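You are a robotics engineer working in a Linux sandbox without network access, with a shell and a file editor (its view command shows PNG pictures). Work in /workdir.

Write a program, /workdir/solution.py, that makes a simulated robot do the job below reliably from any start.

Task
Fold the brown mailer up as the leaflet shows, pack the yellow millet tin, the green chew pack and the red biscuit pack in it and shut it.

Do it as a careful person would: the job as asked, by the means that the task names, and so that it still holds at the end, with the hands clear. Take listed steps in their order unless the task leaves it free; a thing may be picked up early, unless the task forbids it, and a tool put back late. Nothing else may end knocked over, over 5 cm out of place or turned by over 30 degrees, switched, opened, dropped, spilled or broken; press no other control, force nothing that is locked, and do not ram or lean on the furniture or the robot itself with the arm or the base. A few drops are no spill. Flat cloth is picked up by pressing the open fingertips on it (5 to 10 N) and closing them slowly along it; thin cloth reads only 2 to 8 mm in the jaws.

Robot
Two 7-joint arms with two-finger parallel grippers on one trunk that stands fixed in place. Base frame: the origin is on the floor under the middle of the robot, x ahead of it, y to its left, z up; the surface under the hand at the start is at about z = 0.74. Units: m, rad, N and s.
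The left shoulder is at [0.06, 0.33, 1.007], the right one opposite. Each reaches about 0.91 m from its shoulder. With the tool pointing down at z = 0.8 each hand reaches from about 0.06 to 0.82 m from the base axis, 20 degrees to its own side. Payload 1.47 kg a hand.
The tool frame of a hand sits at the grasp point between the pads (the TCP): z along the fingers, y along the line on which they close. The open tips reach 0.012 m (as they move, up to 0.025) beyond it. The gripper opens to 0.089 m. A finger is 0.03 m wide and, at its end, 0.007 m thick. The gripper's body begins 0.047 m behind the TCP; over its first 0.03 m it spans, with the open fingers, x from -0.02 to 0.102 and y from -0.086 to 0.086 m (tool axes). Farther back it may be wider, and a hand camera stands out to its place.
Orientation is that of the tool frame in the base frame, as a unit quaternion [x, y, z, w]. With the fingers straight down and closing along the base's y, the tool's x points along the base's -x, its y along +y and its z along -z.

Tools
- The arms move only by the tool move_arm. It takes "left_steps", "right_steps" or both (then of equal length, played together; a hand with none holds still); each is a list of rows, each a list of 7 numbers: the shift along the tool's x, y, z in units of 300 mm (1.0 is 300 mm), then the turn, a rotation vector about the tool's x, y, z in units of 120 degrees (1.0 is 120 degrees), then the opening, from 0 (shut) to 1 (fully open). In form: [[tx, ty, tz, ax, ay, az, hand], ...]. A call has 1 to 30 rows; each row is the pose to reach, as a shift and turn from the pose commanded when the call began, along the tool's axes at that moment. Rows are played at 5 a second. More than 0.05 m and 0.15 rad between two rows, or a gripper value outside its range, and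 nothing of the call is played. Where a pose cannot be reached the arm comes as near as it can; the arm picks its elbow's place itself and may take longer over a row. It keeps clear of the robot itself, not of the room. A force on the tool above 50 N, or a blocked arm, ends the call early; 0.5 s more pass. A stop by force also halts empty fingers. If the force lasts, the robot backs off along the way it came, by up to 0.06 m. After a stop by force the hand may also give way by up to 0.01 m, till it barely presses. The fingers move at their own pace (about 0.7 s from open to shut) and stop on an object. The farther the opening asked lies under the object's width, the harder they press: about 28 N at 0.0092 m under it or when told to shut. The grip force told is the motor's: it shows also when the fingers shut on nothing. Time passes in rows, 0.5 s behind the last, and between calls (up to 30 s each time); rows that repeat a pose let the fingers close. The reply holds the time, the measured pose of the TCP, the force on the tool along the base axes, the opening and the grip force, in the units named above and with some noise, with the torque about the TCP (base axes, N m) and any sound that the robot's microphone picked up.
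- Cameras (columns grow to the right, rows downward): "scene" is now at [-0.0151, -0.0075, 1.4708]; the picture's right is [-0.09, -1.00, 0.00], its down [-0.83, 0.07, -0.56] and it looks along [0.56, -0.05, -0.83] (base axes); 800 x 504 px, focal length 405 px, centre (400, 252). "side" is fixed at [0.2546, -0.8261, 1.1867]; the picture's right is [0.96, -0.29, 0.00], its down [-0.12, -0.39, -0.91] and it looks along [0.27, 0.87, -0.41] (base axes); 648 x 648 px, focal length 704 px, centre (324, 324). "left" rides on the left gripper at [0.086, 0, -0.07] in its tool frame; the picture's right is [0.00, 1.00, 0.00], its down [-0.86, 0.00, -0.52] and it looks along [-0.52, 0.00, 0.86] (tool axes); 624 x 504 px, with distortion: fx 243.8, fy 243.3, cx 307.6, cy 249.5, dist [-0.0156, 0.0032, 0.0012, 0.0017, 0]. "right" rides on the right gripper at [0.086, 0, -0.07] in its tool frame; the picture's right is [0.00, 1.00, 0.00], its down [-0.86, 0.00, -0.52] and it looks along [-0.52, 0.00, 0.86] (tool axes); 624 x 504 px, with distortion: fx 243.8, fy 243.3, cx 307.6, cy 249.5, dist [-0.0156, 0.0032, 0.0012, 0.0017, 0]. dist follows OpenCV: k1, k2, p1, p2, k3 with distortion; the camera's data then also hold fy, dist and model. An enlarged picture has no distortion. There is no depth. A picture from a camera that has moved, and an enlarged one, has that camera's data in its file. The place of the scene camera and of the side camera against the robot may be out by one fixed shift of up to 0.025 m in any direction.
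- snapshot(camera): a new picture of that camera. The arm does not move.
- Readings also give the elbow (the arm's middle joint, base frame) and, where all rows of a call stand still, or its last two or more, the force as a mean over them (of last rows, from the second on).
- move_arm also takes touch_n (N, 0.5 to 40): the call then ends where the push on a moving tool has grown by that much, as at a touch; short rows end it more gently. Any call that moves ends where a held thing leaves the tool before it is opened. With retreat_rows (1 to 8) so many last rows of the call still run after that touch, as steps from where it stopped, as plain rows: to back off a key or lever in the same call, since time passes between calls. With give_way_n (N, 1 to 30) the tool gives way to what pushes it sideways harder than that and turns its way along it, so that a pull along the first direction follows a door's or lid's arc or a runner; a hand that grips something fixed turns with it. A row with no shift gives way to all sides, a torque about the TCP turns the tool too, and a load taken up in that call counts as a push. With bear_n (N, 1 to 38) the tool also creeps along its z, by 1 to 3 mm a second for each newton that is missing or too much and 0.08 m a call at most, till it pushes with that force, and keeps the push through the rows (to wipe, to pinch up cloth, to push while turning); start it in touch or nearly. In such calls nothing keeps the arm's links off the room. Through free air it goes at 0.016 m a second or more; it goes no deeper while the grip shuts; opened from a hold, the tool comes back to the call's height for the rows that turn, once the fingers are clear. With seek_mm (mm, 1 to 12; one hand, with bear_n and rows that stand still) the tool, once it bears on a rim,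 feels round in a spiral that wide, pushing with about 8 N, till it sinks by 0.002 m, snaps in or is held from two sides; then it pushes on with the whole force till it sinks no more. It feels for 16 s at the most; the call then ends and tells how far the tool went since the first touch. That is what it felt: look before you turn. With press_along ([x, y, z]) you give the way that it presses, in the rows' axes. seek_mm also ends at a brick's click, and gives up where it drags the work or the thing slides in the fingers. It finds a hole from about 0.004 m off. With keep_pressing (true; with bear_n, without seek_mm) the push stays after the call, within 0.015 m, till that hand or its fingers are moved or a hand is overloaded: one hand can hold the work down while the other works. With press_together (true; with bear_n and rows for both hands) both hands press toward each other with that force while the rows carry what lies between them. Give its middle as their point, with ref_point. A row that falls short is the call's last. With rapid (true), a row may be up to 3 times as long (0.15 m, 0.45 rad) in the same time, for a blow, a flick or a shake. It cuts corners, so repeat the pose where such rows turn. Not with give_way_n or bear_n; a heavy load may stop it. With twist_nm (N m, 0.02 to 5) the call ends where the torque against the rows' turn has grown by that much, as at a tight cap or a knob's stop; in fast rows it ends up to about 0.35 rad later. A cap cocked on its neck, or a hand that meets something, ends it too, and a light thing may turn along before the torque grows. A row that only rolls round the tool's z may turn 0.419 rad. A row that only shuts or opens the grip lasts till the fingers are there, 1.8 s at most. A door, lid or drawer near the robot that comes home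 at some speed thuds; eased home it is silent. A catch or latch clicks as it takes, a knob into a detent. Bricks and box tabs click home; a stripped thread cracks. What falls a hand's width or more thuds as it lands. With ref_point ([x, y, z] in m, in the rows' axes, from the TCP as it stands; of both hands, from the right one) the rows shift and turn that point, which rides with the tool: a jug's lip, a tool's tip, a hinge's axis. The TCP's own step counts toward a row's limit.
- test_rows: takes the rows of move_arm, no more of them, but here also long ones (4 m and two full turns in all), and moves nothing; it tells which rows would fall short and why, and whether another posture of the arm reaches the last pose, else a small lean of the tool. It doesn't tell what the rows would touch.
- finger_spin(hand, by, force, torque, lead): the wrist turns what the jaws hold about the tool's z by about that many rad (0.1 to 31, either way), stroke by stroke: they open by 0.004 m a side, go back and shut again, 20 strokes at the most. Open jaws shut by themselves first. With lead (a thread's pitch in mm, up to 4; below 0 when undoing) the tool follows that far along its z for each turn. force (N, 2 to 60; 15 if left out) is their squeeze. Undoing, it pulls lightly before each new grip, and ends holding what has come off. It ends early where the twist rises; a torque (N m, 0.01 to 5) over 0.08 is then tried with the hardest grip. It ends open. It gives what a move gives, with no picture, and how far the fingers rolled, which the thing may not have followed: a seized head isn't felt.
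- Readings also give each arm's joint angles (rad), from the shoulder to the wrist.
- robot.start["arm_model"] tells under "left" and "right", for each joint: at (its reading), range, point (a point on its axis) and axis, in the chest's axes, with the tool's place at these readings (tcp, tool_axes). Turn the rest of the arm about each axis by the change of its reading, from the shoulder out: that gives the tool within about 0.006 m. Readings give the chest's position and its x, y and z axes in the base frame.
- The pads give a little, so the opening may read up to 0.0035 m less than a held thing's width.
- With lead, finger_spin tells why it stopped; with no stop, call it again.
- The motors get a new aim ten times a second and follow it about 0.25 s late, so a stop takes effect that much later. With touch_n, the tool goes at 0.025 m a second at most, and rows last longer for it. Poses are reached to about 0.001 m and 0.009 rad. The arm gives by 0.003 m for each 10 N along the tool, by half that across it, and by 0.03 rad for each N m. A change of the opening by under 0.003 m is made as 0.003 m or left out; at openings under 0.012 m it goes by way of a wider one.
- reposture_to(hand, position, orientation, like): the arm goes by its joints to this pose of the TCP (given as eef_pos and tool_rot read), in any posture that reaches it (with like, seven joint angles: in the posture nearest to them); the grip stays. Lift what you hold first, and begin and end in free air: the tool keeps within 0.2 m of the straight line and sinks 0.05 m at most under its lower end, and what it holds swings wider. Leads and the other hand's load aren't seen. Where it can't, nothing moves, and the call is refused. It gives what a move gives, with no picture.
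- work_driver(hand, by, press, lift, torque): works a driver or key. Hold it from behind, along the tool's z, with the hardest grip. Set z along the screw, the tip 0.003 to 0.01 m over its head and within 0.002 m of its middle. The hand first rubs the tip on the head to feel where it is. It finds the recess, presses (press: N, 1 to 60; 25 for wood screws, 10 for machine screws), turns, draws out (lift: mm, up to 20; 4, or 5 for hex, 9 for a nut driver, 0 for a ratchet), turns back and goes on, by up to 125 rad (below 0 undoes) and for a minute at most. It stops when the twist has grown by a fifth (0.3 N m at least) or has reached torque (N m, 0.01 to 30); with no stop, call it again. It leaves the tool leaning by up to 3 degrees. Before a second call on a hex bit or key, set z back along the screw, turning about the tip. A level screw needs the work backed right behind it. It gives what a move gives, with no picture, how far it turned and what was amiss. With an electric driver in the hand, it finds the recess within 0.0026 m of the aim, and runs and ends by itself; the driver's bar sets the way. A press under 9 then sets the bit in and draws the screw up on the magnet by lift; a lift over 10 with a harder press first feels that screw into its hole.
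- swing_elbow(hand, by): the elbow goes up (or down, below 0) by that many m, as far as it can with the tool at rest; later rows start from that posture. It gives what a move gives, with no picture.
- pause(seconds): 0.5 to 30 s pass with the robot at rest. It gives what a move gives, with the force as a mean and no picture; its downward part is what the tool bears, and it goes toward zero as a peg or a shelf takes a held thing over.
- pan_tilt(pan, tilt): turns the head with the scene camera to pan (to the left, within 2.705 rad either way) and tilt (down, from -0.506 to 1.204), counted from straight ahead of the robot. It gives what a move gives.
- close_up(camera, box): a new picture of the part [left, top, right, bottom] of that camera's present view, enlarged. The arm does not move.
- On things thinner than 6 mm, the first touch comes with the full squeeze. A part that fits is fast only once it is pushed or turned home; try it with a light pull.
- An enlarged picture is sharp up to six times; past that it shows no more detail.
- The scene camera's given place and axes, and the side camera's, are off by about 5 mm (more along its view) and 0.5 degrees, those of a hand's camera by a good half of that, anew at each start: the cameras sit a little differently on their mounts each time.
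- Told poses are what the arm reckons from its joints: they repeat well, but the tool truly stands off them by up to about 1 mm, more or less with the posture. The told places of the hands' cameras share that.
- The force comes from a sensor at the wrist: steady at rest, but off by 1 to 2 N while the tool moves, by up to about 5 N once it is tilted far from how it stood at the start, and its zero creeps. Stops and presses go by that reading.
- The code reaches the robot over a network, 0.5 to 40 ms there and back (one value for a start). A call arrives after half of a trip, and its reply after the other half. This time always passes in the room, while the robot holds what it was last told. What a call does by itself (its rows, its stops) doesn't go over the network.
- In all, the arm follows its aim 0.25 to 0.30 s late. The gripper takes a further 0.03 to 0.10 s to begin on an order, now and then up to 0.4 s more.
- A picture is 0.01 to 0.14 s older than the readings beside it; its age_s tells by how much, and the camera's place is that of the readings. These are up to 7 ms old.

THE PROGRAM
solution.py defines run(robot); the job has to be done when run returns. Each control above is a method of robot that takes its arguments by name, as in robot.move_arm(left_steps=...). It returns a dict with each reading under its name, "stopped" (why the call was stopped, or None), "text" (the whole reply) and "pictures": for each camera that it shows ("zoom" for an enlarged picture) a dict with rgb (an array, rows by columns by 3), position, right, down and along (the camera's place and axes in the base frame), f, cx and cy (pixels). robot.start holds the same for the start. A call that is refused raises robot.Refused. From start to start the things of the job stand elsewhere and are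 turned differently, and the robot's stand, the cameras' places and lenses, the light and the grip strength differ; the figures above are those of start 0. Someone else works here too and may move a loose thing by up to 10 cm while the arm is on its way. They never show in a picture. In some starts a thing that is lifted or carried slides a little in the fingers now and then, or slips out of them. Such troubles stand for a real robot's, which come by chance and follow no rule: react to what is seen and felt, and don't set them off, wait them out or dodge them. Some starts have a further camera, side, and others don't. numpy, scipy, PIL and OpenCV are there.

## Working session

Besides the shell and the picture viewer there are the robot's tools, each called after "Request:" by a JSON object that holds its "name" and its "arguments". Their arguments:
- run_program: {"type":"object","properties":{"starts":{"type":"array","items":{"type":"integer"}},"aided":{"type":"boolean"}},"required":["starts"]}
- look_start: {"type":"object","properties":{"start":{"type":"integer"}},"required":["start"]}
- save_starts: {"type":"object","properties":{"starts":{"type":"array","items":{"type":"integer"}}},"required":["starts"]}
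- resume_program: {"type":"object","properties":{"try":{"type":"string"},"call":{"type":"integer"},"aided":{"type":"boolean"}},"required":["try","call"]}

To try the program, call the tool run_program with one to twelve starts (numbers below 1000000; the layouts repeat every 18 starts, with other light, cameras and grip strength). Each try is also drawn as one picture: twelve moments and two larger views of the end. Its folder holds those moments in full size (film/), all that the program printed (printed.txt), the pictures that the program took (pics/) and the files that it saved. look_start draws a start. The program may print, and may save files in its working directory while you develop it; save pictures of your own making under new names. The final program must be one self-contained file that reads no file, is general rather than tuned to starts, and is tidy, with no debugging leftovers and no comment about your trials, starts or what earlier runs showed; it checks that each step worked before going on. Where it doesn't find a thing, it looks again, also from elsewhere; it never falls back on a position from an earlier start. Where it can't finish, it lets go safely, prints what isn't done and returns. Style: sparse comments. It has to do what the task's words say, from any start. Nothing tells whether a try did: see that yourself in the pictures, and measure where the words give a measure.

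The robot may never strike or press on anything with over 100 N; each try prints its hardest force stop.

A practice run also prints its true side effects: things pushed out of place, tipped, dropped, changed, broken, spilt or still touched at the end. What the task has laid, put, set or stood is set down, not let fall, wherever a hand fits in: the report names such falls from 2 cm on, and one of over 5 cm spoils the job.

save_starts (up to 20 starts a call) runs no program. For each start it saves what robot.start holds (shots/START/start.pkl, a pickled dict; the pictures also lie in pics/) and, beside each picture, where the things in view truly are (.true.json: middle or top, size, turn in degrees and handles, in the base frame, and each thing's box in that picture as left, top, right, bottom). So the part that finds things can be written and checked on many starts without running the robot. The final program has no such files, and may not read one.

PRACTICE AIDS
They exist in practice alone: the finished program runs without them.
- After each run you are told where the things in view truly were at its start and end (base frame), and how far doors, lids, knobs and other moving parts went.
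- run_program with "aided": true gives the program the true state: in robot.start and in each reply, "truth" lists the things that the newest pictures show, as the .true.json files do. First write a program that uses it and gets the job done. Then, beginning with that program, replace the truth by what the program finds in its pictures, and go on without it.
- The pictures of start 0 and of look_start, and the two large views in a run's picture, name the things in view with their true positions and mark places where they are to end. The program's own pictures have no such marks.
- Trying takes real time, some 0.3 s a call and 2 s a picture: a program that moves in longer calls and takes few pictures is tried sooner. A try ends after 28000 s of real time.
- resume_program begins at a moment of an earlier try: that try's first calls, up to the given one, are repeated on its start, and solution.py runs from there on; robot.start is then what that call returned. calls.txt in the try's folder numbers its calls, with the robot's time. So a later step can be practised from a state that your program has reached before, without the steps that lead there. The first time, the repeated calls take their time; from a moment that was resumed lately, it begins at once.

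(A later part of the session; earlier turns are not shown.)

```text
truly, at the start (base frame, m): brown mailer middle [0.523, 0.06, 0.741], turned -113.0 degrees; yellow millet tin middle [0.472, 0.36, 0.748], turned -4.0 degrees; brown mailer inside top [0.527, 0.058, 0.743], turned -113.0 degrees; green chew pack middle [0.633, -0.251, 0.748], turned -168.0 degrees; red biscuit pack middle [0.712, -0.283, 0.748], turned -92.0 degrees; brown mailer left wall top middle [0.589, 0.214, 0.741], turned to 0.0 degrees (shut 90.0, open 0.0); brown mailer left inner wall middle [0.603, 0.247, 0.741], turned to 0.0 degrees (shut 90.0, open 0.0); brown mailer left outer wall middle [0.575, 0.181, 0.741], turned to -0.0 degrees (shut 90.0, open 0.0); brown mailer left front ear middle [0.489, 0.205, 0.741], turned to -0.0 degrees (shut 90.0, open 0.0); brown mailer left back ear middle [0.651, 0.135, 0.741], turned to 0.0 degrees (shut 90.0, open 0.0); brown mailer front wall middle [0.441, 0.095, 0.741], turned to 0.0 degrees (shut 90.0, open 0.0); brown mailer left lid wing middle [0.73, 0.092, 0.741], turned to 0.0 degrees (shut 90.0, open 0.0); brown mailer back wall middle [0.605, 0.024, 0.741], turned to -0.0 degrees (shut 90.0, open 0.0); brown mailer lid middle [0.686, -0.01, 0.741], turned to -0.0 degrees (shut 90.0, open 0.0); brown mailer right front ear middle [0.395, -0.016, 0.741], turned to -0.0 degrees (shut 90.0, open 0.0); brown mailer right outer wall middle [0.471, -0.061, 0.741], turned to -0.0 degrees (shut 90.0, open 0.0)
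truly, at the end (base frame, m): brown mailer middle [0.511, -0.004, 0.741], turned -91.0 degrees; yellow millet tin middle [0.512, 0.049, 0.751], turned 169.0 degrees; brown mailer inside top [0.515, -0.004, 0.743], turned -91.0 degrees; green chew pack middle [0.51, -0.067, 0.751], turned -2.0 degrees; red biscuit pack middle [0.511, -0.016, 0.751], turned -2.0 degrees; brown mailer right wall top middle [0.509, -0.1, 0.808], turned to 90.3 degrees (shut 90.0, open 0.0); brown mailer left wall top middle [0.513, 0.091, 0.808], turned to 89.1 degrees (shut 90.0, open 0.0); brown mailer right front ear middle [0.477, -0.099, 0.773], turned to 89.5 degrees (shut 90.0, open 0.0); brown mailer right outer wall middle [0.509, -0.103, 0.775], turned to 89.6 degrees (shut 90.0, open 0.0); brown mailer right lid wing middle [0.51, -0.092, 0.782], turned to 89.5 degrees (shut 90.0, open 0.0); brown mailer right inner wall middle [0.509, -0.096, 0.775], turned to 89.1 degrees (shut 90.0, open 0.0); brown mailer right back ear middle [0.54, -0.1, 0.773], turned to 89.5 degrees (shut 90.0, open 0.0); brown mailer left front ear middle [0.481, 0.091, 0.773], turned to 89.5 degrees (shut 90.0, open 0.0); brown mailer left outer wall middle [0.513, 0.094, 0.775], turned to 89.6 degrees (shut 90.0, open 0.0); brown mailer left lid wing middle [0.513, 0.083, 0.782], turned to 89.9 degrees (shut 90.0, open 0.0); brown mailer left inner wall middle [0.512, 0.087, 0.775], turned to 90.3 degrees (shut 90.0, open 0.0)
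truly, parts that move: brown mailer left wall top turns from 90 (shut) to 0 (open) degrees: 0 at the start, -0.6 to 90.7 on the way, 89.1 at the end; brown mailer left inner wall turns from 90 (shut) to 0 (open) degrees: 0 at the start, 0 to 109.9 on the way, 90.3 at the end; brown mailer left outer wall turns from 90 (shut) to 0 (open) degrees: -0 at the start, -0 to 90.4 on the way, 89.6 at the end; brown mailer left front ear turns from 90 (shut) to 0 (open) degrees: -0 at the start, -8.7 to 167.6 on the way, 89.5 at the end; brown mailer left back ear turns from 90 (shut) to 0 (open) degrees: 0 at the start, -12.5 to 160.1 on the way, 89.5 at the end; brown mailer front wall turns from 90 (shut) to 0 (open) degrees: 0 at the start, 0 to 141.5 on the way, 89.2 at the end; brown mailer left lid wing turns from 90 (shut) to 0 (open) degrees: 0 at the start, -0.1 to 172 on the way, 89.9 at the end; brown mailer back wall turns from 90 (shut) to 0 (open) degrees: -0 at the start, -0 to 142.9 on the way, 91.1 at the end
creasing the long walls: out of reach
The mailer is folded, packed and shut.

start 909: the program ran to its end; ended at 871 s after 445 calls; force stops 0; side effects: none; picture: runs/093_start909/film.png
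truly, at the start (base frame, m): brown mailer middle [0.621, -0.061, 0.741], turned 107.0 degrees; yellow millet tin middle [0.528, 0.264, 0.748], turned -130.0 degrees; brown mailer inside top [0.617, -0.062, 0.743], turned 107.0 degrees; green chew pack middle [0.513, -0.427, 0.748], turned -33.0 degrees; red biscuit pack middle [0.63, -0.379, 0.748], turned 61.0 degrees; brown mailer left lid wing middle [0.485, -0.22, 0.741], turned to 0.0 degrees (shut 90.0, open 0.0); brown mailer left back ear middle [0.573, -0.201, 0.741], turned to 0.0 degrees (shut 90.0, open 0.0); brown mailer right lid wing middle [0.418, -0.007, 0.741], turned to 0.0 degrees (shut 90.0, open 0.0); brown mailer right back ear middle [0.501, 0.028, 0.741], turned to 0.0 degrees (shut 90.0, open 0.0); brown mailer left inner wall middle [0.682, -0.255, 0.741], turned to 0.0 degrees (shut 90.0, open 0.0); brown mailer tuck flap middle [0.371, -0.138, 0.741], turned to -0.0 degrees (shut 90.0, open 0.0); brown mailer lid middle [0.452, -0.113, 0.741], turned to -0.0 degrees (shut 90.0, open 0.0); brown mailer left wall top middle [0.671, -0.221, 0.741], turned to 0.0 degrees (shut 90.0, open 0.0); brown mailer left outer wall middle [0.66, -0.186, 0.741], turned to -0.0 degrees (shut 90.0, open 0.0); brown mailer right wall top middle [0.571, 0.1, 0.741], turned to 0.0 degrees (shut 90.0, open 0.0); brown mailer back wall middle [0.536, -0.087, 0.741], turned to -0.0 degrees (shut 90.0, open 0.0)
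truly, at the end (base frame, m): brown mailer middle [0.508, -0.002, 0.741], turned -90.0 degrees; yellow millet tin middle [0.509, 0.049, 0.751], turned 47.0 degrees; brown mailer inside top [0.512, -0.002, 0.743], turned -90.0 degrees; green chew pack middle [0.507, -0.064, 0.751], turned 178.0 degrees; red biscuit pack middle [0.508, -0.012, 0.751], turned 179.0 degrees; brown mailer right wall top middle [0.507, -0.097, 0.808], turned to 90.0 degrees (shut 90.0, open 0.0); brown mailer left wall top middle [0.509, 0.093, 0.808], turned to 88.4 degrees (shut 90.0, open 0.0); brown mailer right front ear middle [0.475, -0.097, 0.773], turned to 89.5 degrees (shut 90.0, open 0.0); brown mailer right outer wall middle [0.507, -0.1, 0.775], turned to 89.6 degrees (shut 90.0, open 0.0); brown mailer right lid wing middle [0.507, -0.089, 0.783], turned to 89.7 degrees (shut 90.0, open 0.0); brown mailer right inner wall middle [0.507, -0.093, 0.775], turned to 89.4 degrees (shut 90.0, open 0.0); brown mailer left front ear middle [0.477, 0.093, 0.773], turned to 89.5 degrees (shut 90.0, open 0.0); brown mailer right back ear middle [0.538, -0.097, 0.773], turned to 89.5 degrees (shut 90.0, open 0.0); brown mailer left outer wall middle [0.509, 0.097, 0.775], turned to 89.6 degrees (shut 90.0, open 0.0); brown mailer left lid wing middle [0.509, 0.085, 0.783], turned to 89.9 degrees (shut 90.0, open 0.0); brown mailer left inner wall middle [0.509, 0.089, 0.775], turned to 91.0 degrees (shut 90.0, open 0.0)
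truly, parts that move: brown mailer left lid wing turns from 90 (shut) to 0 (open) degrees: 0 at the start, -0.1 to 171.7 on the way, 89.9 at the end; brown mailer left back ear turns from 90 (shut) to 0 (open) degrees: 0 at the start, -14.9 to 160.6 on the way, 89.5 at the end; brown mailer right lid wing turns from 90 (shut) to 0 (open) degrees: 0 at the start, -1.4 to 172 on the way, 89.7 at the end; brown mailer right back ear turns from 90 (shut) to 0 (open) degrees: 0 at the start, -14.9 to 159.3 on the way, 89.5 at the end; brown mailer left inner wall turns from 90 (shut) to 0 (open) degrees: 0 at the start, 0 to 109.7 on the way, 91 at the end; brown mailer tuck flap turns from 90 (shut) to 0 (open) degrees: -0 at the start, -0 to 124.6 on the way, 90.5 at the end; brown mailer lid turns from 90 (shut) to 0 (open) degrees: -0 at the start, -3.7 to 89.1 on the way, 89.1 at the end; brown mailer left wall top turns from 90 (shut) to 0 (open) degrees: 0 at the start, -0.6 to 94.1 on the way, 88.4 at the end
The mailer is folded, packed and shut.

start 910: the program ran to its end; ended at 801 s after 423 calls; force stops 0; side effects: none; picture: runs/093_start910/film.png
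truly, at the start (base frame, m): brown mailer middle [0.442, -0.078, 0.741], turned -70.0 degrees; yellow millet tin middle [0.678, 0.356, 0.748], turned 87.0 degrees; brown mailer inside top [0.446, -0.077, 0.743], turned -70.0 degrees; green chew pack middle [0.648, -0.248, 0.748], turned 0.0 degrees; red biscuit pack middle [0.603, -0.378, 0.748], turned 39.0 degrees; brown mailer left back ear middle [0.484, 0.065, 0.741], turned to 0.0 degrees (shut 90.0, open 0.0); brown mailer left wall top middle [0.384, 0.079, 0.741], turned to 0.0 degrees (shut 90.0, open 0.0); brown mailer left outer wall middle [0.397, 0.045, 0.741], turned to -0.0 degrees (shut 90.0, open 0.0); brown mailer left inner wall middle [0.372, 0.113, 0.741], turned to 0.0 degrees (shut 90.0, open 0.0); brown mailer right wall top middle [0.5, -0.236, 0.741], turned to 0.0 degrees (shut 90.0, open 0.0); brown mailer right front ear middle [0.401, -0.221, 0.741], turned to -0.0 degrees (shut 90.0, open 0.0); brown mailer right inner wall middle [0.512, -0.27, 0.741], turned to 0.0 degrees (shut 90.0, open 0.0); brown mailer left lid wing middle [0.571, 0.087, 0.741], turned to 0.0 degrees (shut 90.0, open 0.0); brown mailer right outer wall middle [0.487, -0.202, 0.741], turned to -0.0 degrees (shut 90.0, open 0.0); brown mailer back wall middle [0.526, -0.047, 0.741], turned to -0.0 degrees (shut 90.0, open 0.0); brown mailer left front ear middle [0.318, 0.004, 0.741], turned to -0.0 degrees (shut 90.0, open 0.0)
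truly, at the end (base frame, m): brown mailer middle [0.507, -0.001, 0.741], turned -90.0 degrees; yellow millet tin middle [0.505, 0.051, 0.751], turned -97.0 degrees; brown mailer inside top [0.511, -0.001, 0.743], turned -90.0 degrees; green chew pack middle [0.508, -0.061, 0.751], turned 178.0 degrees; red biscuit pack middle [0.509, -0.01, 0.751], turned 179.0 degrees; brown mailer right wall top middle [0.508, -0.096, 0.807], turned to 90.9 degrees (shut 90.0, open 0.0); brown mailer left wall top middle [0.507, 0.095, 0.808], turned to 88.5 degrees (shut 90.0, open 0.0); brown mailer right front ear middle [0.476, -0.096, 0.773], turned to 89.5 degrees (shut 90.0, open 0.0); brown mailer right outer wall middle [0.508, -0.099, 0.775], turned to 89.6 degrees (shut 90.0, open 0.0); brown mailer right lid wing middle [0.508, -0.088, 0.783], turned to 89.8 degrees (shut 90.0, open 0.0); brown mailer right inner wall middle [0.508, -0.092, 0.775], turned to 88.5 degrees (shut 90.0, open 0.0); brown mailer left front ear middle [0.475, 0.094, 0.773], turned to 89.5 degrees (shut 90.0, open 0.0); brown mailer left outer wall middle [0.507, 0.098, 0.775], turned to 89.6 degrees (shut 90.0, open 0.0); brown mailer left lid wing middle [0.507, 0.086, 0.783], turned to 90.0 degrees (shut 90.0, open 0.0); brown mailer right back ear middle [0.538, -0.096, 0.773], turned to 89.5 degrees (shut 90.0, open 0.0); brown mailer left inner wall middle [0.507, 0.091, 0.775], turned to 90.9 degrees (shut 90.0, open 0.0)
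truly, parts that move: brown mailer left back ear turns from 90 (shut) to 0 (open) degrees: 0 at the start, -13.9 to 160 on the way, 89.5 at the end; brown mailer left wall top turns from 90 (shut) to 0 (open) degrees: 0 at the start, -0.6 to 91.5 on the way, 88.5 at the end; brown mailer left outer wall turns from 90 (shut) to 0 (open) degrees: -0 at the start, -0.1 to 90.4 on the way, 89.6 at the end; brown mailer left inner wall turns from 90 (shut) to 0 (open) degrees: 0 at the start, 0 to 109.4 on the way, 90.9 at the end; brown mailer right wall top turns from 90 (shut) to 0 (open) degrees: 0 at the start, 0 to 99.1 on the way, 90.9 at the end; brown mailer right front ear turns from 90 (shut) to 0 (open) degrees: -0 at the start, -13.4 to 168.5 on the way, 89.5 at the end; brown mailer right inner wall turns from 90 (shut) to 0 (open) degrees: 0 at the start, -0.1 to 107.5 on the way, 88.5 at the end; brown mailer left lid wing turns from 90 (shut) to 0 (open) degrees: 0 at the start, -0.1 to 172 on the way, 90 at the end
The mailer is folded, packed and shut.

start 916: the program ran to its end; ended at 843 s after 438 calls; force stops 0; side effects: none; picture: runs/093_start916/film.png
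truly, at the start (base frame, m): brown mailer middle [0.572, 0.004, 0.741], turned -102.0 degrees; yellow millet tin middle [0.634, 0.356, 0.748], turned -116.0 degrees; brown mailer inside top [0.576, 0.003, 0.743], turned -102.0 degrees; green chew pack middle [0.595, -0.295, 0.748], turned -119.0 degrees; red biscuit pack middle [0.776, -0.224, 0.748], turned 151.0 degrees; brown mailer left front ear middle [0.511, 0.14, 0.741], turned to -0.0 degrees (shut 90.0, open 0.0); brown mailer front wall middle [0.485, 0.022, 0.741], turned to 0.0 degrees (shut 90.0, open 0.0); brown mailer left outer wall middle [0.6, 0.132, 0.741], turned to -0.0 degrees (shut 90.0, open 0.0); brown mailer left wall top middle [0.607, 0.168, 0.741], turned to 0.0 degrees (shut 90.0, open 0.0); brown mailer left inner wall middle [0.615, 0.203, 0.741], turned to 0.0 degrees (shut 90.0, open 0.0); brown mailer right front ear middle [0.461, -0.095, 0.741], turned to -0.0 degrees (shut 90.0, open 0.0); brown mailer right inner wall middle [0.53, -0.195, 0.741], turned to 0.0 degrees (shut 90.0, open 0.0); brown mailer right wall top middle [0.537, -0.16, 0.741], turned to 0.0 degrees (shut 90.0, open 0.0); brown mailer right outer wall middle [0.545, -0.125, 0.741], turned to -0.0 degrees (shut 90.0, open 0.0); brown mailer left back ear middle [0.684, 0.103, 0.741], turned to 0.0 degrees (shut 90.0, open 0.0); brown mailer back wall middle [0.66, -0.015, 0.741], turned to -0.0 degrees (shut 90.0, open 0.0)
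truly, at the end (base frame, m): brown mailer middle [0.512, -0.002, 0.741], turned -89.0 degrees; yellow millet tin middle [0.519, 0.05, 0.751], turned 59.0 degrees; brown mailer inside top [0.516, -0.002, 0.743], turned -89.0 degrees; green chew pack middle [0.512, -0.062, 0.751], turned -1.0 degrees; red biscuit pack middle [0.512, -0.01, 0.751], turned -1.0 degrees; brown mailer right wall top middle [0.513, -0.097, 0.807], turned to 91.0 degrees (shut 90.0, open 0.0); brown mailer left wall top middle [0.51, 0.093, 0.808], turned to 90.1 degrees (shut 90.0, open 0.0); brown mailer right front ear middle [0.481, -0.098, 0.773], turned to 89.5 degrees (shut 90.0, open 0.0); brown mailer right outer wall middle [0.513, -0.101, 0.775], turned to 89.6 degrees (shut 90.0, open 0.0); brown mailer right lid wing middle [0.513, -0.089, 0.783], turned to 90.2 degrees (shut 90.0, open 0.0); brown mailer right inner wall middle [0.513, -0.094, 0.775], turned to 88.4 degrees (shut 90.0, open 0.0); brown mailer left front ear middle [0.478, 0.092, 0.773], turned to 89.5 degrees (shut 90.0, open 0.0); brown mailer left outer wall middle [0.51, 0.096, 0.775], turned to 89.6 degrees (shut 90.0, open 0.0); brown mailer left lid wing middle [0.51, 0.085, 0.783], turned to 89.8 degrees (shut 90.0, open 0.0); brown mailer right back ear middle [0.544, -0.097, 0.773], turned to 89.5 degrees (shut 90.0, open 0.0); brown mailer left inner wall middle [0.51, 0.089, 0.775], turned to 89.2 degrees (shut 90.0, open 0.0)
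truly, parts that move: brown mailer left front ear turns from 90 (shut) to 0 (open) degrees: -0 at the start, -14.2 to 168.4 on the way, 89.5 at the end; brown mailer front wall turns from 90 (shut) to 0 (open) degrees: 0 at the start, 0 to 143.7 on the way, 89.2 at the end; brown mailer left outer wall turns from 90 (shut) to 0 (open) degrees: -0 at the start, -0 to 90.4 on the way, 89.6 at the end; brown mailer left wall top turns from 90 (shut) to 0 (open) degrees: 0 at the start, -0.6 to 94.9 on the way, 90.1 at the end; brown mailer left inner wall turns from 90 (shut) to 0 (open) degrees: 0 at the start, 0 to 108.3 on the way, 89.2 at the end; brown mailer right front ear turns from 90 (shut) to 0 (open) degrees: -0 at the start, -14.2 to 167.1 on the way, 89.5 at the end; brown mailer right inner wall turns from 90 (shut) to 0 (open) degrees: 0 at the start, -0.1 to 108.2 on the way, 88.4 at the end; brown mailer right wall top turns from 90 (shut) to 0 (open) degrees: 0 at the start, 0 to 99.3 on the way, 91 at the end
The mailer is folded, packed and shut.
```

```bash
cd /workdir; python3 - <<'E'
import glob
from PIL import Image, ImageDraw
ds=sorted(glob.glob('runs/093_*'))
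W,H=416,336
m=Image.new('RGB',(W*4,H*3))
for i,d in enumerate(ds):
    f=sorted(glob.glob(d+'/pics/*_right.png'))[-1]
    im=Image.open(f).convert('RGB').crop((104,40,520,376)); ImageDraw.Draw(im).text((4,4),d[-8:],fill=(255,0,0))
    m.paste(im,(W*(i%4),H*(i//4)))
m.save('pics/ends093.png')
E
awk 'NR>=60 && NR<=135' runs/093_start908/calls.txt | cut -c1-60 | paste - - - -; cat src/60_fold.py | grep -v '# dev$' | sed -n 1,110p
```

```text
60 93.3 s reposture_to	61 95.8 s move_arm	62 98.7 s reposture_to	63 101.7 s move_arm
64 103.1 s move_arm	65 104.0 s move_arm	66 105.0 s move_arm	67 113.3 s move_arm
68 114.6 s move_arm	69 114.6 s close_up	70 116.4 s move_arm	71 117.8 s move_arm
72 118.7 s move_arm	73 119.7 s move_arm	74 120.7 s move_arm	75 121.6 s move_arm
76 123.8 s move_arm	77 125.2 s move_arm	78 125.2 s close_up	79 127.1 s move_arm
80 128.2 s reposture_to	81 130.1 s move_arm	82 132.6 s reposture_to	83 136.8 s move_arm
84 138.4 s move_arm	85 139.5 s move_arm	86 140.5 s move_arm	87 141.4 s move_arm
88 142.4 s move_arm	89 142.4 s close_up	90 146.6 s move_arm	91 148.8 s move_arm
92 149.9 s move_arm	93 150.9 s move_arm	94 151.9 s move_arm	95 153.4 s move_arm
96 154.2 s move_arm	97 155.8 s move_arm	98 156.5 s move_arm	99 158.1 s move_arm
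100 159.7 s move_arm	101 160.4 s move_arm	102 162.0 s move_arm	103 162.7 s move_arm
104 165.1 s move_arm	105 167.3 s move_arm	106 169.7 s move_arm	107 172.6 s reposture_to
108 174.4 s move_arm	109 174.4 s close_up	110 177.4 s move_arm	111 179.0 s move_arm
112 180.1 s move_arm	113 181.1 s move_arm	114 181.1 s close_up	115 185.7 s move_arm
116 187.6 s move_arm	117 188.8 s move_arm	118 190.0 s move_arm	119 191.1 s move_arm
120 192.7 s move_arm	121 194.3 s move_arm	122 195.8 s move_arm	123 197.4 s move_arm
124 198.9 s move_arm	125 199.7 s move_arm	126 201.3 s move_arm	127 204.4 s move_arm
128 206.4 s move_arm	129 207.8 s move_arm	130 208.8 s move_arm	131 209.7 s move_arm
132 211.3 s move_arm	133 212.0 s move_arm	134 213.6 s move_arm	135 215.2 s move_arm


class Folds(Grips):
    def engage(self, hand, f, out, preload, on_table):
        """Creep against a cut edge until it pushes back, with the tip kept on the table if it stands there."""
        for _ in range(14):
            force = hand.force(f)
            lack = preload + 0.8 * on_table - force @ out
            if abs(lack) < 0.8:
                return
            sink = np.clip(0.4 * (force[2] - 2.5), -1.5, 1.0) - 0.2 * lack / preload if on_table else 0.0
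            stride = 3.5 if lack > preload - 0.5 else 2.0
            hand.go(f, moved(hand.at(f), *(sink * UP - np.clip(0.6 * lack, -2, stride) * out)), step=2, settle=1)
        if hand.force(f) @ out < preload / 2:
            raise Failed("found no edge to lift")

    def carry(self, hand, f, crease, radius, angles, preload, lean=0.0):
        """Lead the engaged edge round its crease. False if it slipped off the finger."""
        for a0, a1 in zip(angles, angles[1:]):
            start = moved(hand.at(f), *-crease.at(a0, radius))
            way = [moved(start, *crease.at(a, radius - 0.3)) for a in np.linspace(a0, a1, 5)[1:]]
            for p, a in zip(way, np.linspace(a0, a1, 5)[1:]):
                p[4] += np.interp(a, (50, 90), (0, lean)) - np.interp(a0, (50, 90), (0, lean))
            hand.go(f, *way, step=10, settle=1)
            force = hand.force(f)
            if a1 < 70 and np.linalg.norm(force) < 0.7:
                hand.go(f, moved(hand.at(f), *(25 * crease.away + 5 * UP)), step=8)
                return False
            lack = preload * np.interp(a1, (30, 60), (1.0, 0.4)) - force @ crease.along(a1)
            if a1 < 60 and abs(lack) > 0.8:
                hand.go(f, moved(hand.at(f), *-np.clip(0.4 * lack, -2, 1.5) * crease.along(a1)))
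        return True

    def ease_off(self, hand, f, crease, radius, a0, a1):
        start = moved(hand.at(f), *-crease.at(a0, radius))
        way = [moved(start, *crease.at(a, radius)) for a in np.linspace(a0, a1, 6)[1:]]
        hand.go(f, *way, moved(way[-1], *25 * crease.along(min(a1, 30))), step=12)

    def lift_front(self, side):
        """Hook up the front wall where it overhangs the table."""
        hand, f = self.end(side)
        crease = Crease((50, -56.3, HALF), (0, -1, 0))
        self.reach(side, pose((50, -148, 15), -270, (0, -12)))
        hand.go(f, pose((50, -146, -8), -270, (0, -12)), pose((50, -139, -8), -270, (0, -12)), step=6, settle=2)
        self.engage(hand, f, crease.away, 5.5, False)
        if not self.carry(hand, f, crease, 66, (0, 8, 16, 26, 38, 55, 92), 5.5):
            raise Failed("the front wall slipped off the finger")
        self.ease_off(hand, f, crease, 66, 92, 40)

    def lift_back(self, side):
        """Raise the lid and back wall by the edge of a wing. Friction on the cut edge lifts them just far
        enough to stay off the table; then the finger takes them from lower down."""
        hand, f = self.end(side)
        crease, radius, out = Crease((110, 56.3, HALF), (0, 1, 0)), 161.9, rz(-19) @ vec(0, 1, 0)

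        def beside(gap, z):
            return pose(crease.at(0, radius + gap) + FINGER * out + (z - HALF) * UP, -379)

        self.reach(side, beside(12, 14))
        for preload in (6, 7, 8, 8, 9):
            hand.go(f, beside(6.5, 10), beside(6.5, -1), step=4, settle=2)
            self.engage(hand, f, out, preload, True)
            lifted = self.carry(hand, f, crease, radius, (0, 1, 2.5, 6, 14, 25, 38), preload)
            if lifted:
                self.ease_off(hand, f, crease, radius, 38, 10)
            hand.go(f, beside(20, 14), beside(18, 3.5), step=8, settle=2)
            hand.tare()
            if lifted:
                break
        hand.go(f, beside(8, 3.5), step=4, settle=1)
        self.engage(hand, f, out, 3.0, False)
        if not self.carry(hand, f, crease, radius, (9, 17, 27, 38, 50, 65, 85, 105), 4.0, 12.0):
            raise Failed("the lid slipped off the finger")
        self.ease_off(hand, f, crease, radius, 105, 45)

    @staticmethod
    def overfold(hand, f, way):
        """Push a wall on far past upright, so that it springs back to nearly upright."""
        for p in way:
            hand.go(f, p, step=4, settle=1)
            if np.linalg.norm(hand.force(f)) > 11:
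                break

    def crease_back(self, side):
        """Swing the lid over by its wing, then move in to push on the back wall itself."""
        hand, f = self.end(side)

        def finger(a, x=55.0, r=56.0):
            crease = Crease((x, 56.3, HALF), (0, 1, 0))
            lean = np.interp(a, (110, 122, 147), (0, 15, 5))
            return pose(crease.at(a, r, HALF) + FINGER * crease.away, -360, (12, lean))

        first = self.state["back"] - 8
        self.reach(side, finger(first, 112, 183), 260)
        hand.go(f, *(finger(a, 112, 148) for a in np.linspace(first, 122, 18)), step=14)
        hand.go(f, finger(124, r=145), finger(126), finger(135), step=12, settle=1)
        self.overfold(hand, f, map(finger, (142, 148, 153, 157)))
        hand.go(f, finger(135), finger(122), finger(120, r=145),
                *(finger(a, 112, 148) for a in np.linspace(118, 66, 8)), finger(66, 112, 183), step=14)

    def crease_front(self, side):
        """Follow the top edge with the back of the finger, and from upright on push with its tip."""
        hand, f = self.end(side)
        crease = Crease((-35, -56.3, HALF), (0, -1, 0))

        def edge(a, gap=0.0):
            return pose(crease.at(a, 66, HALF) + (13 + gap) * crease.away - 16 * UP, -360, (12, 0))

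        def finger(a, r=56.0):
            return pose(crease.at(a, r, HALF) + FINGER * crease.away, -360, (12, 0))
```

View /workdir/pics/ends093.png

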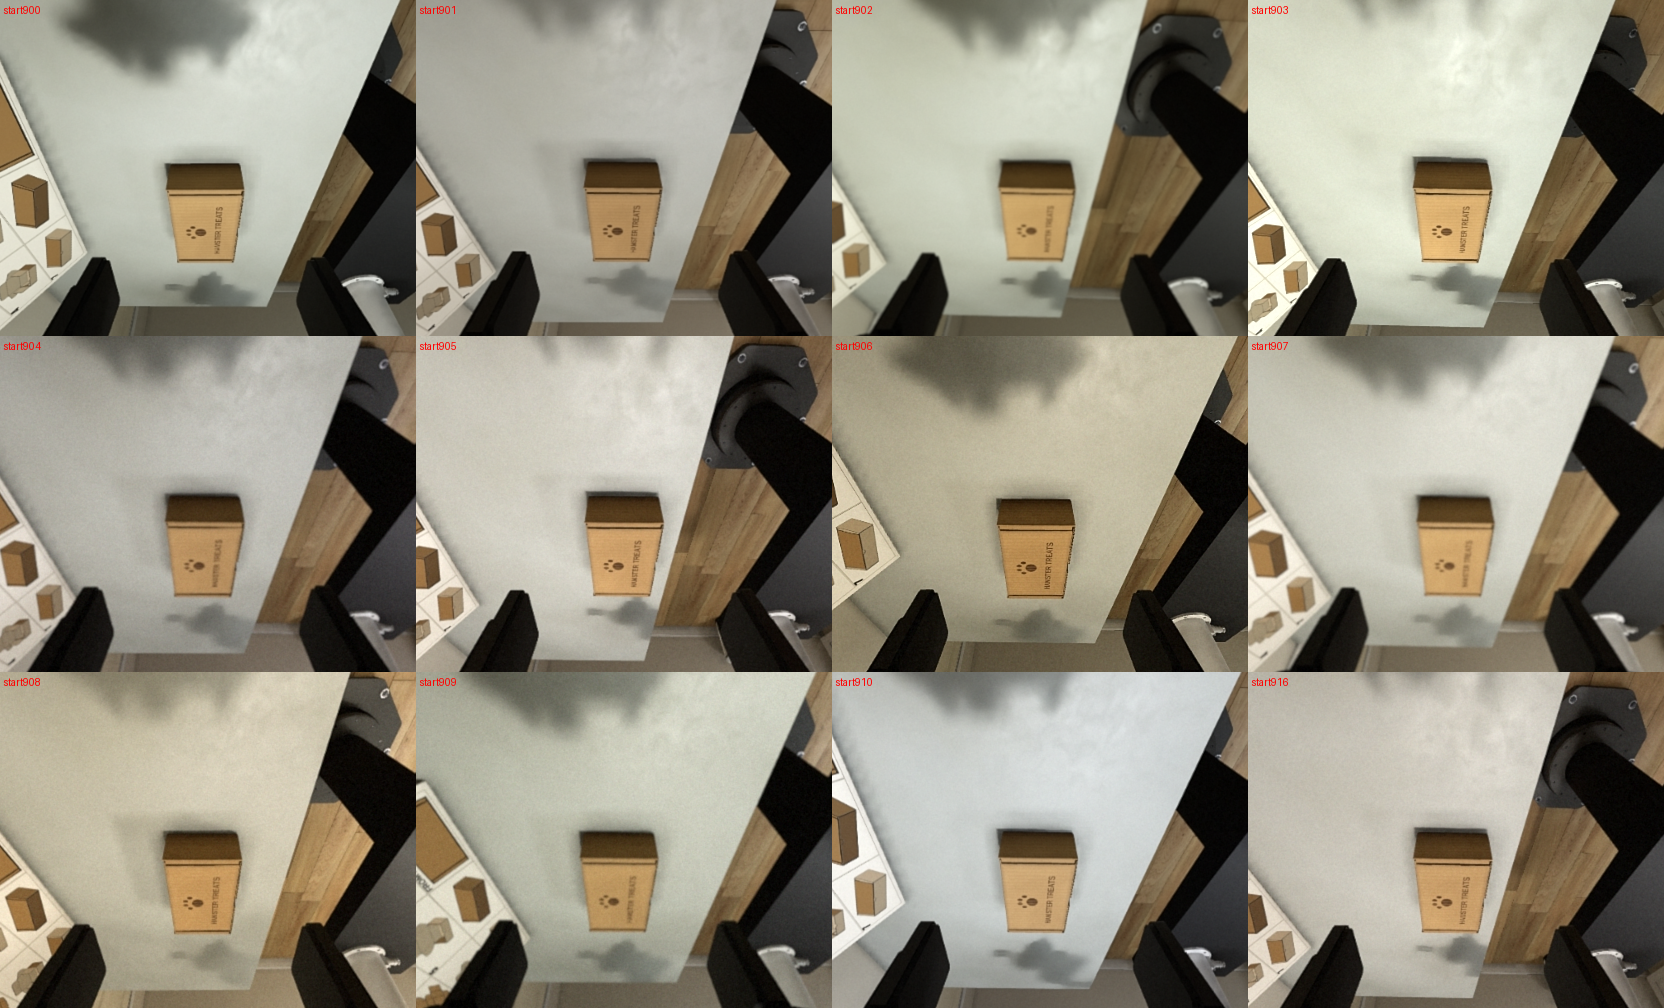

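```bash
cd /workdir; for s in 908 910; do echo $s; awk 'NR>=112 && NR<=175 {printf "%s:%s:%s  ", $1, $2, substr($4,1,3)}' runs/093_start$s/calls.txt; echo; done; cat dev/res.py; cat dev/r.py; grep -v '# dev$' src/60_fold.py | sed -n 110,122p; cat dev/h2.py | head -60
```

```text
908
112:180.1:mov  113:181.1:mov  114:181.1:clo  115:185.7:mov  116:187.6:mov  117:188.8:mov  118:190.0:mov  119:191.1:mov  120:192.7:mov  121:194.3:mov  122:195.8:mov  123:197.4:mov  124:198.9:mov  125:199.7:mov  126:201.3:mov  127:204.4:mov  128:206.4:mov  129:207.8:mov  130:208.8:mov  131:209.7:mov  132:211.3:mov  133:212.0:mov  134:213.6:mov  135:215.2:mov  136:215.9:mov  137:217.5:mov  138:218.3:mov  139:220.6:mov  140:223.0:mov  141:225.4:mov  142:229.5:mov  143:232.7:mov  144:233.5:rep  145:235.1:mov  146:235.1:clo  147:239.8:mov  148:241.4:mov  149:242.9:mov  150:242.9:clo  151:247.5:mov  152:252.9:mov  153:256.5:mov  154:257.6:mov  155:258.8:mov  156:259.9:mov  157:266.5:mov  158:267.5:mov  159:269.4:mov  160:270.4:rep  161:270.4:clo  162:275.2:mov  163:280.6:mov  164:281.8:mov  165:282.9:mov  166:286.1:mov  167:288.5:mov  168:290.7:rep  169:292.0:mov  170:292.8:mov  171:295.3:mov  172:296.7:mov  173:300.5:mov  174:302.0:mov  175:303.4:mov  
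910
112:171.6:mov  113:173.1:mov  114:174.7:mov  115:175.4:mov  116:176.9:mov  117:177.7:mov  118:180.0:mov  119:182.4:mov  120:184.7:mov  121:188.9:mov  122:191.3:mov  123:192.1:rep  124:193.6:mov  125:193.6:clo  126:199.5:mov  127:201.6:mov  128:202.6:mov  129:202.6:clo  130:206.7:mov  131:211.2:mov  132:214.7:mov  133:215.9:mov  134:217.0:mov  135:218.1:mov  136:224.7:mov  137:225.6:mov  138:227.9:mov  139:228.9:rep  140:229.0:clo  141:233.9:mov  142:239.3:mov  143:240.4:mov  144:241.5:mov  145:242.7:mov  146:246.0:mov  147:248.6:mov  148:250.8:rep  149:251.9:mov  150:253.4:mov  151:256.8:mov  152:258.1:mov  153:264.6:rep  154:266.7:mov  155:266.7:clo  156:271.6:mov  157:273.9:mov  158:276.4:mov  159:279.2:mov  160:279.2:clo  161:283.3:mov  162:285.0:mov  163:289.5:mov  164:292.2:mov  165:295.6:mov  166:299.1:mov  167:300.7:mov  168:304.6:mov  169:307.4:mov  170:310.9:mov  171:313.6:mov  172:316.0:rep  173:318.0:mov  174:319.3:mov  175:321.3:mov  
# res.py RUN STEP [nth]: writes dev/r.py so that a resumed run starts at that step; prints the call
import sys
L=[l for l in open(f'/workdir/runs/{sys.argv[1]}/log.txt') if l.startswith(f'#BEGIN {sys.argv[2]} ')][int(sys.argv[3]) if len(sys.argv)>3 else 0]
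open('/workdir/dev/r.py','w').write('RESUME='+L[L.index('{'):]); print(L[:L.index('{')])
RESUME={'first': 3, 'edge': 399.0, 'mend': ([[0.9999965730559848, -0.0026179908874180927, 0.0], [0.0026179908874180927, 0.9999965730559848, 0.0], [0.0, 0.0, 1.0]], [16.997741013149835, -11.575630252566159, -2.3397166040693946]), 'state': {'floor': 0.0, 'front': 48.0, 'back': 45.0, 'lid': 0.0, 'flap': 0.0, ('front ear', 1): 0.0, ('back ear', 1): 0.0, ('wing', 1): 0.0, ('outer', 1): 0.0, ('top', 1): 0.0, ('inner', 1): 0.0, ('front ear', -1): 0.0, ('back ear', -1): 0.0, ('wing', -1): 0.0, ('outer', -1): 0.0, ('top', -1): 0.0, ('inner', -1): 0.0, 'x': 477.13, 'y': -45.16, 'yaw': -87.3, 'near': 0.0}, 'fixed': {}, 'berth': (478.9, -41.2, -89.0), 'goods': {'green chew pack': [598.4, -338.7, 160.1], 'red biscuit pack': [679.4, -443.4, 94.1], 'yellow millet tin': [480.3, 371.5, 0.0]}}
            return pose(crease.at(a, r, HALF) + FINGER * crease.away, -360, (12, 0))

        first = self.state["front"] - 10
        self.reach(side, edge(first, 20))
        hand.go(f, *map(edge, np.linspace(first, 90, 11)), *map(finger, np.linspace(92, 135, 9)), step=7, settle=1)
        self.overfold(hand, f, map(finger, (142, 148, 153)))
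        hand.go(f, *map(finger, np.linspace(135, 66, 10)), finger(66, 91), step=14)

    def sweep(self, side, finger, behind, top):
        """Fold a small panel inward with the side of a finger, the hand lying out to the side."""
        hand, f = self.end(side)
        start = moved(finger(0), dy=behind)
        self.reach(side, moved(start, 60, 0, 15))

import builtins, json
_log=open('log.txt','w'); RESUME=None
def print(*a,show=False):
    builtins.print(*a,file=_log,flush=True)
    s=str(a[0]) if a else ''
    if show or not s.startswith(('#','  >>','   ')): builtins.print(*a)
class DevJob(Job):
    first=0; shown=0; n=0; stage='survey'; t0=0
    def note(s,tag=''):
        if s.aided: s.dev.say(tag)
        else: print(f"#{s.spy.calls} {tag} "+' '.join(f"F{h.name[0]}{h.force(s.frame)}" for h in s.rig.hands.values()))
    def keep(s,view,tag,**k):
        cv2.imwrite(f'v{s.n:03d}.jpg',view.rgb[...,::-1],[cv2.IMWRITE_JPEG_QUALITY,96])
        s.data.append(dict(tag=tag,pic=dict(position=view.place/1000,right=view.axes[0],down=view.axes[1],along=view.axes[2],f=view.f,cx=view.centre[0]+.5,cy=view.centre[1]+.5),
            hidden=cv2.imencode('.png',view.hidden)[1],edge=s.edge,call=s.spy.calls,th=dict(s.spy.th),ang=dict(s.spy.ang),**k)); s.n+=1
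        pickle.dump(s.data,open('views.pkl','wb'))
    def saw(s,m,st,hinges):
        out=f"look v{s.n} {m.agreement(st):.2f} at {st['x']:.0f},{st['y']:.0f},{st['yaw']:.0f}"; bad=m.agreement(st)<0.85; T=None
        if s.aided:
            t=s.spy.frame(); e=t.local(Match.frame(st).origin)[:2]; dy=wrap(st['yaw']-t.yaw); T=(*t.origin[:2],t.yaw)
            A=[(k,a) for k,a in s.spy.ang.items() if k in s.spy.fresh and abs(st[k]-a)>(6 if k in hinges else 12)]
            out+=f" err{e}/{dy:.1f} "+' '.join(f"{short(k)}={st[k]:.0f}/{a:.0f}" for k,a in A); bad|=bool(A) or np.abs(e).max()>5 or abs(dy)>2.5
        print(f"#{s.spy.calls} {out} | "+' '.join(f"{short(k)}={st[k]:.0f}" for k in hinges),show=bad and s.shown<4); s.shown+=bad
        s.keep(m.view,s.stage,before=dict(m.before),state=dict(st),hinges=hinges,frame=T)
    def found(s,name,f,view):
        out=f"#{s.spy.calls} find v{s.n} {name} {None if f is None else vec(*f)}"; bad=False
        if s.aided and f is not None:
            t=s.spy.th[name]; e=vec(*f[:2])-1000*np.array(t['centre'][:2]); out+=f" err{e}"; bad=np.abs(e).max()>20
        print(out,show=bad); s.keep(view,'find '+name,found=f)
    def inside(s,spots,view):
        out=f"#{s.spy.calls} inside v{s.n}"; bad=len(spots)<3
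        for n,p in spots.items():
            out+=f" {n[:3]}{vec(*p)}"
            if s.aided: e=vec(*p[:2])-s.spy.frame().local(1000*np.array(s.spy.th[n]['centre']))[:2]; out+=f"e{e}"; bad|=np.abs(e).max()>4
        print(out,show=bad); s.keep(view,'inside',found=spots)
    def held(s,hand,f,off):
        e=off-(f.local(1000*np.array(s.spy.th[hand.load]['centre']))[1]-hand.felt(f)[1]) if s.aided else 0
        print(f"#{s.spy.calls} held off {off:.1f} err {e:.1f}",show=abs(e)>6 or abs(off)>6)
    def inject(s,*a): pass
    def failed(s):
        s.note('CHECK failed'); s.dev.shot('fail '+s.stage[:14],'scene')
        if 'side' in s.spy.start.get('pictures',{}): s.dev.shot('fail','side')
    def begin(s,step):
        s.note('CHECK'); s.stage=step.name; i=[t.name for t in s.steps()].index(step.name)
        builtins.print(f"{i}@{s.spy.calls}",end=' ')
        print('#BEGIN',i,s.spy.calls,step.name,repr(dict(first=i,edge=float(s.edge),mend=(s.mend[0].tolist(),s.mend[1].tolist()),state={k:round(float(v),2) for k,v in s.state.items()},fixed=s.fixed,berth=s.berth and (*s.berth.origin[:2].round(1).tolist(),round(float(s.berth.yaw),1)),goods={k:[round(float(a),1) for a in g] for k,g in s.goods.items()})))
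    def survey(s):
        if not RESUME: return super().survey()
        for k,v in RESUME.items(): setattr(s,k,v)
        s.berth=s.berth and Frame(*s.berth)
        s.mend=tuple(np.array(a) for a in s.mend); s.set_backdrop(s.snapshot('scene')); s.edge=RESUME['edge']
        m=Match(s.backdrop,s.state); blank=cv2.dilate(m.shape(m.outlines(s.state)),np.ones((9,9)))
        s.clutter=cv2.dilate(np.float32(s.backdrop.card>blank),np.ones((5,5)))
def make(robot,cls=None):
    spy=Spy(robot); spy.last=robot.start; j=(cls or DevJob)(Rig(spy)); j.spy=spy; j.aided='truth' in robot.start; j.dev=Dev(j); j.data=[]
    if j.aided and 'brown mailer' not in spy.th: spy.snapshot(camera='scene')
    return j
def run(robot):
    j=make(robot); j.work(); j.note('CHECK end')
```

```bash
cd /workdir; cmp solution.py final_v3.py && echo same; grep -n "#" solution.py; grep -n -i "open(\|truth\|pickle\|imwrite\|print(\|start [0-9]\|run [0-9]" solution.py; python3 -m pyflakes solution.py 2>/dev/null; awk 'length>120' solution.py | wc -l
```

```text
same
28:# A colour is told by two log ratios against the grey table: red to green and green to blue.
65:# A pose is [x, y, z of the point between the fingertips, heading of the hand camera (not wrapped),
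66:# lean of the hand toward x, lean toward y, opening].
252:            # Card that slides off the fingers while it is folded ends the call and unloads both hands.
589:            # The hand swings wide while the wrist turns over.
409:    def footprint(self, good, edge, base=0.0):
448:        outline = self.footprint(good, edge, base)
743:        outline = self.hand_view(hand).footprint(good, self.edge, tip[2] - 5)
1481:            print(f"{step.name}: {trouble}")
1501:            print(f"Stopped, as {trouble}. Not done: {', '.join(step.name for step in steps[at:])}.")
1503:            print("The mailer is folded, packed and shut.")
0
```

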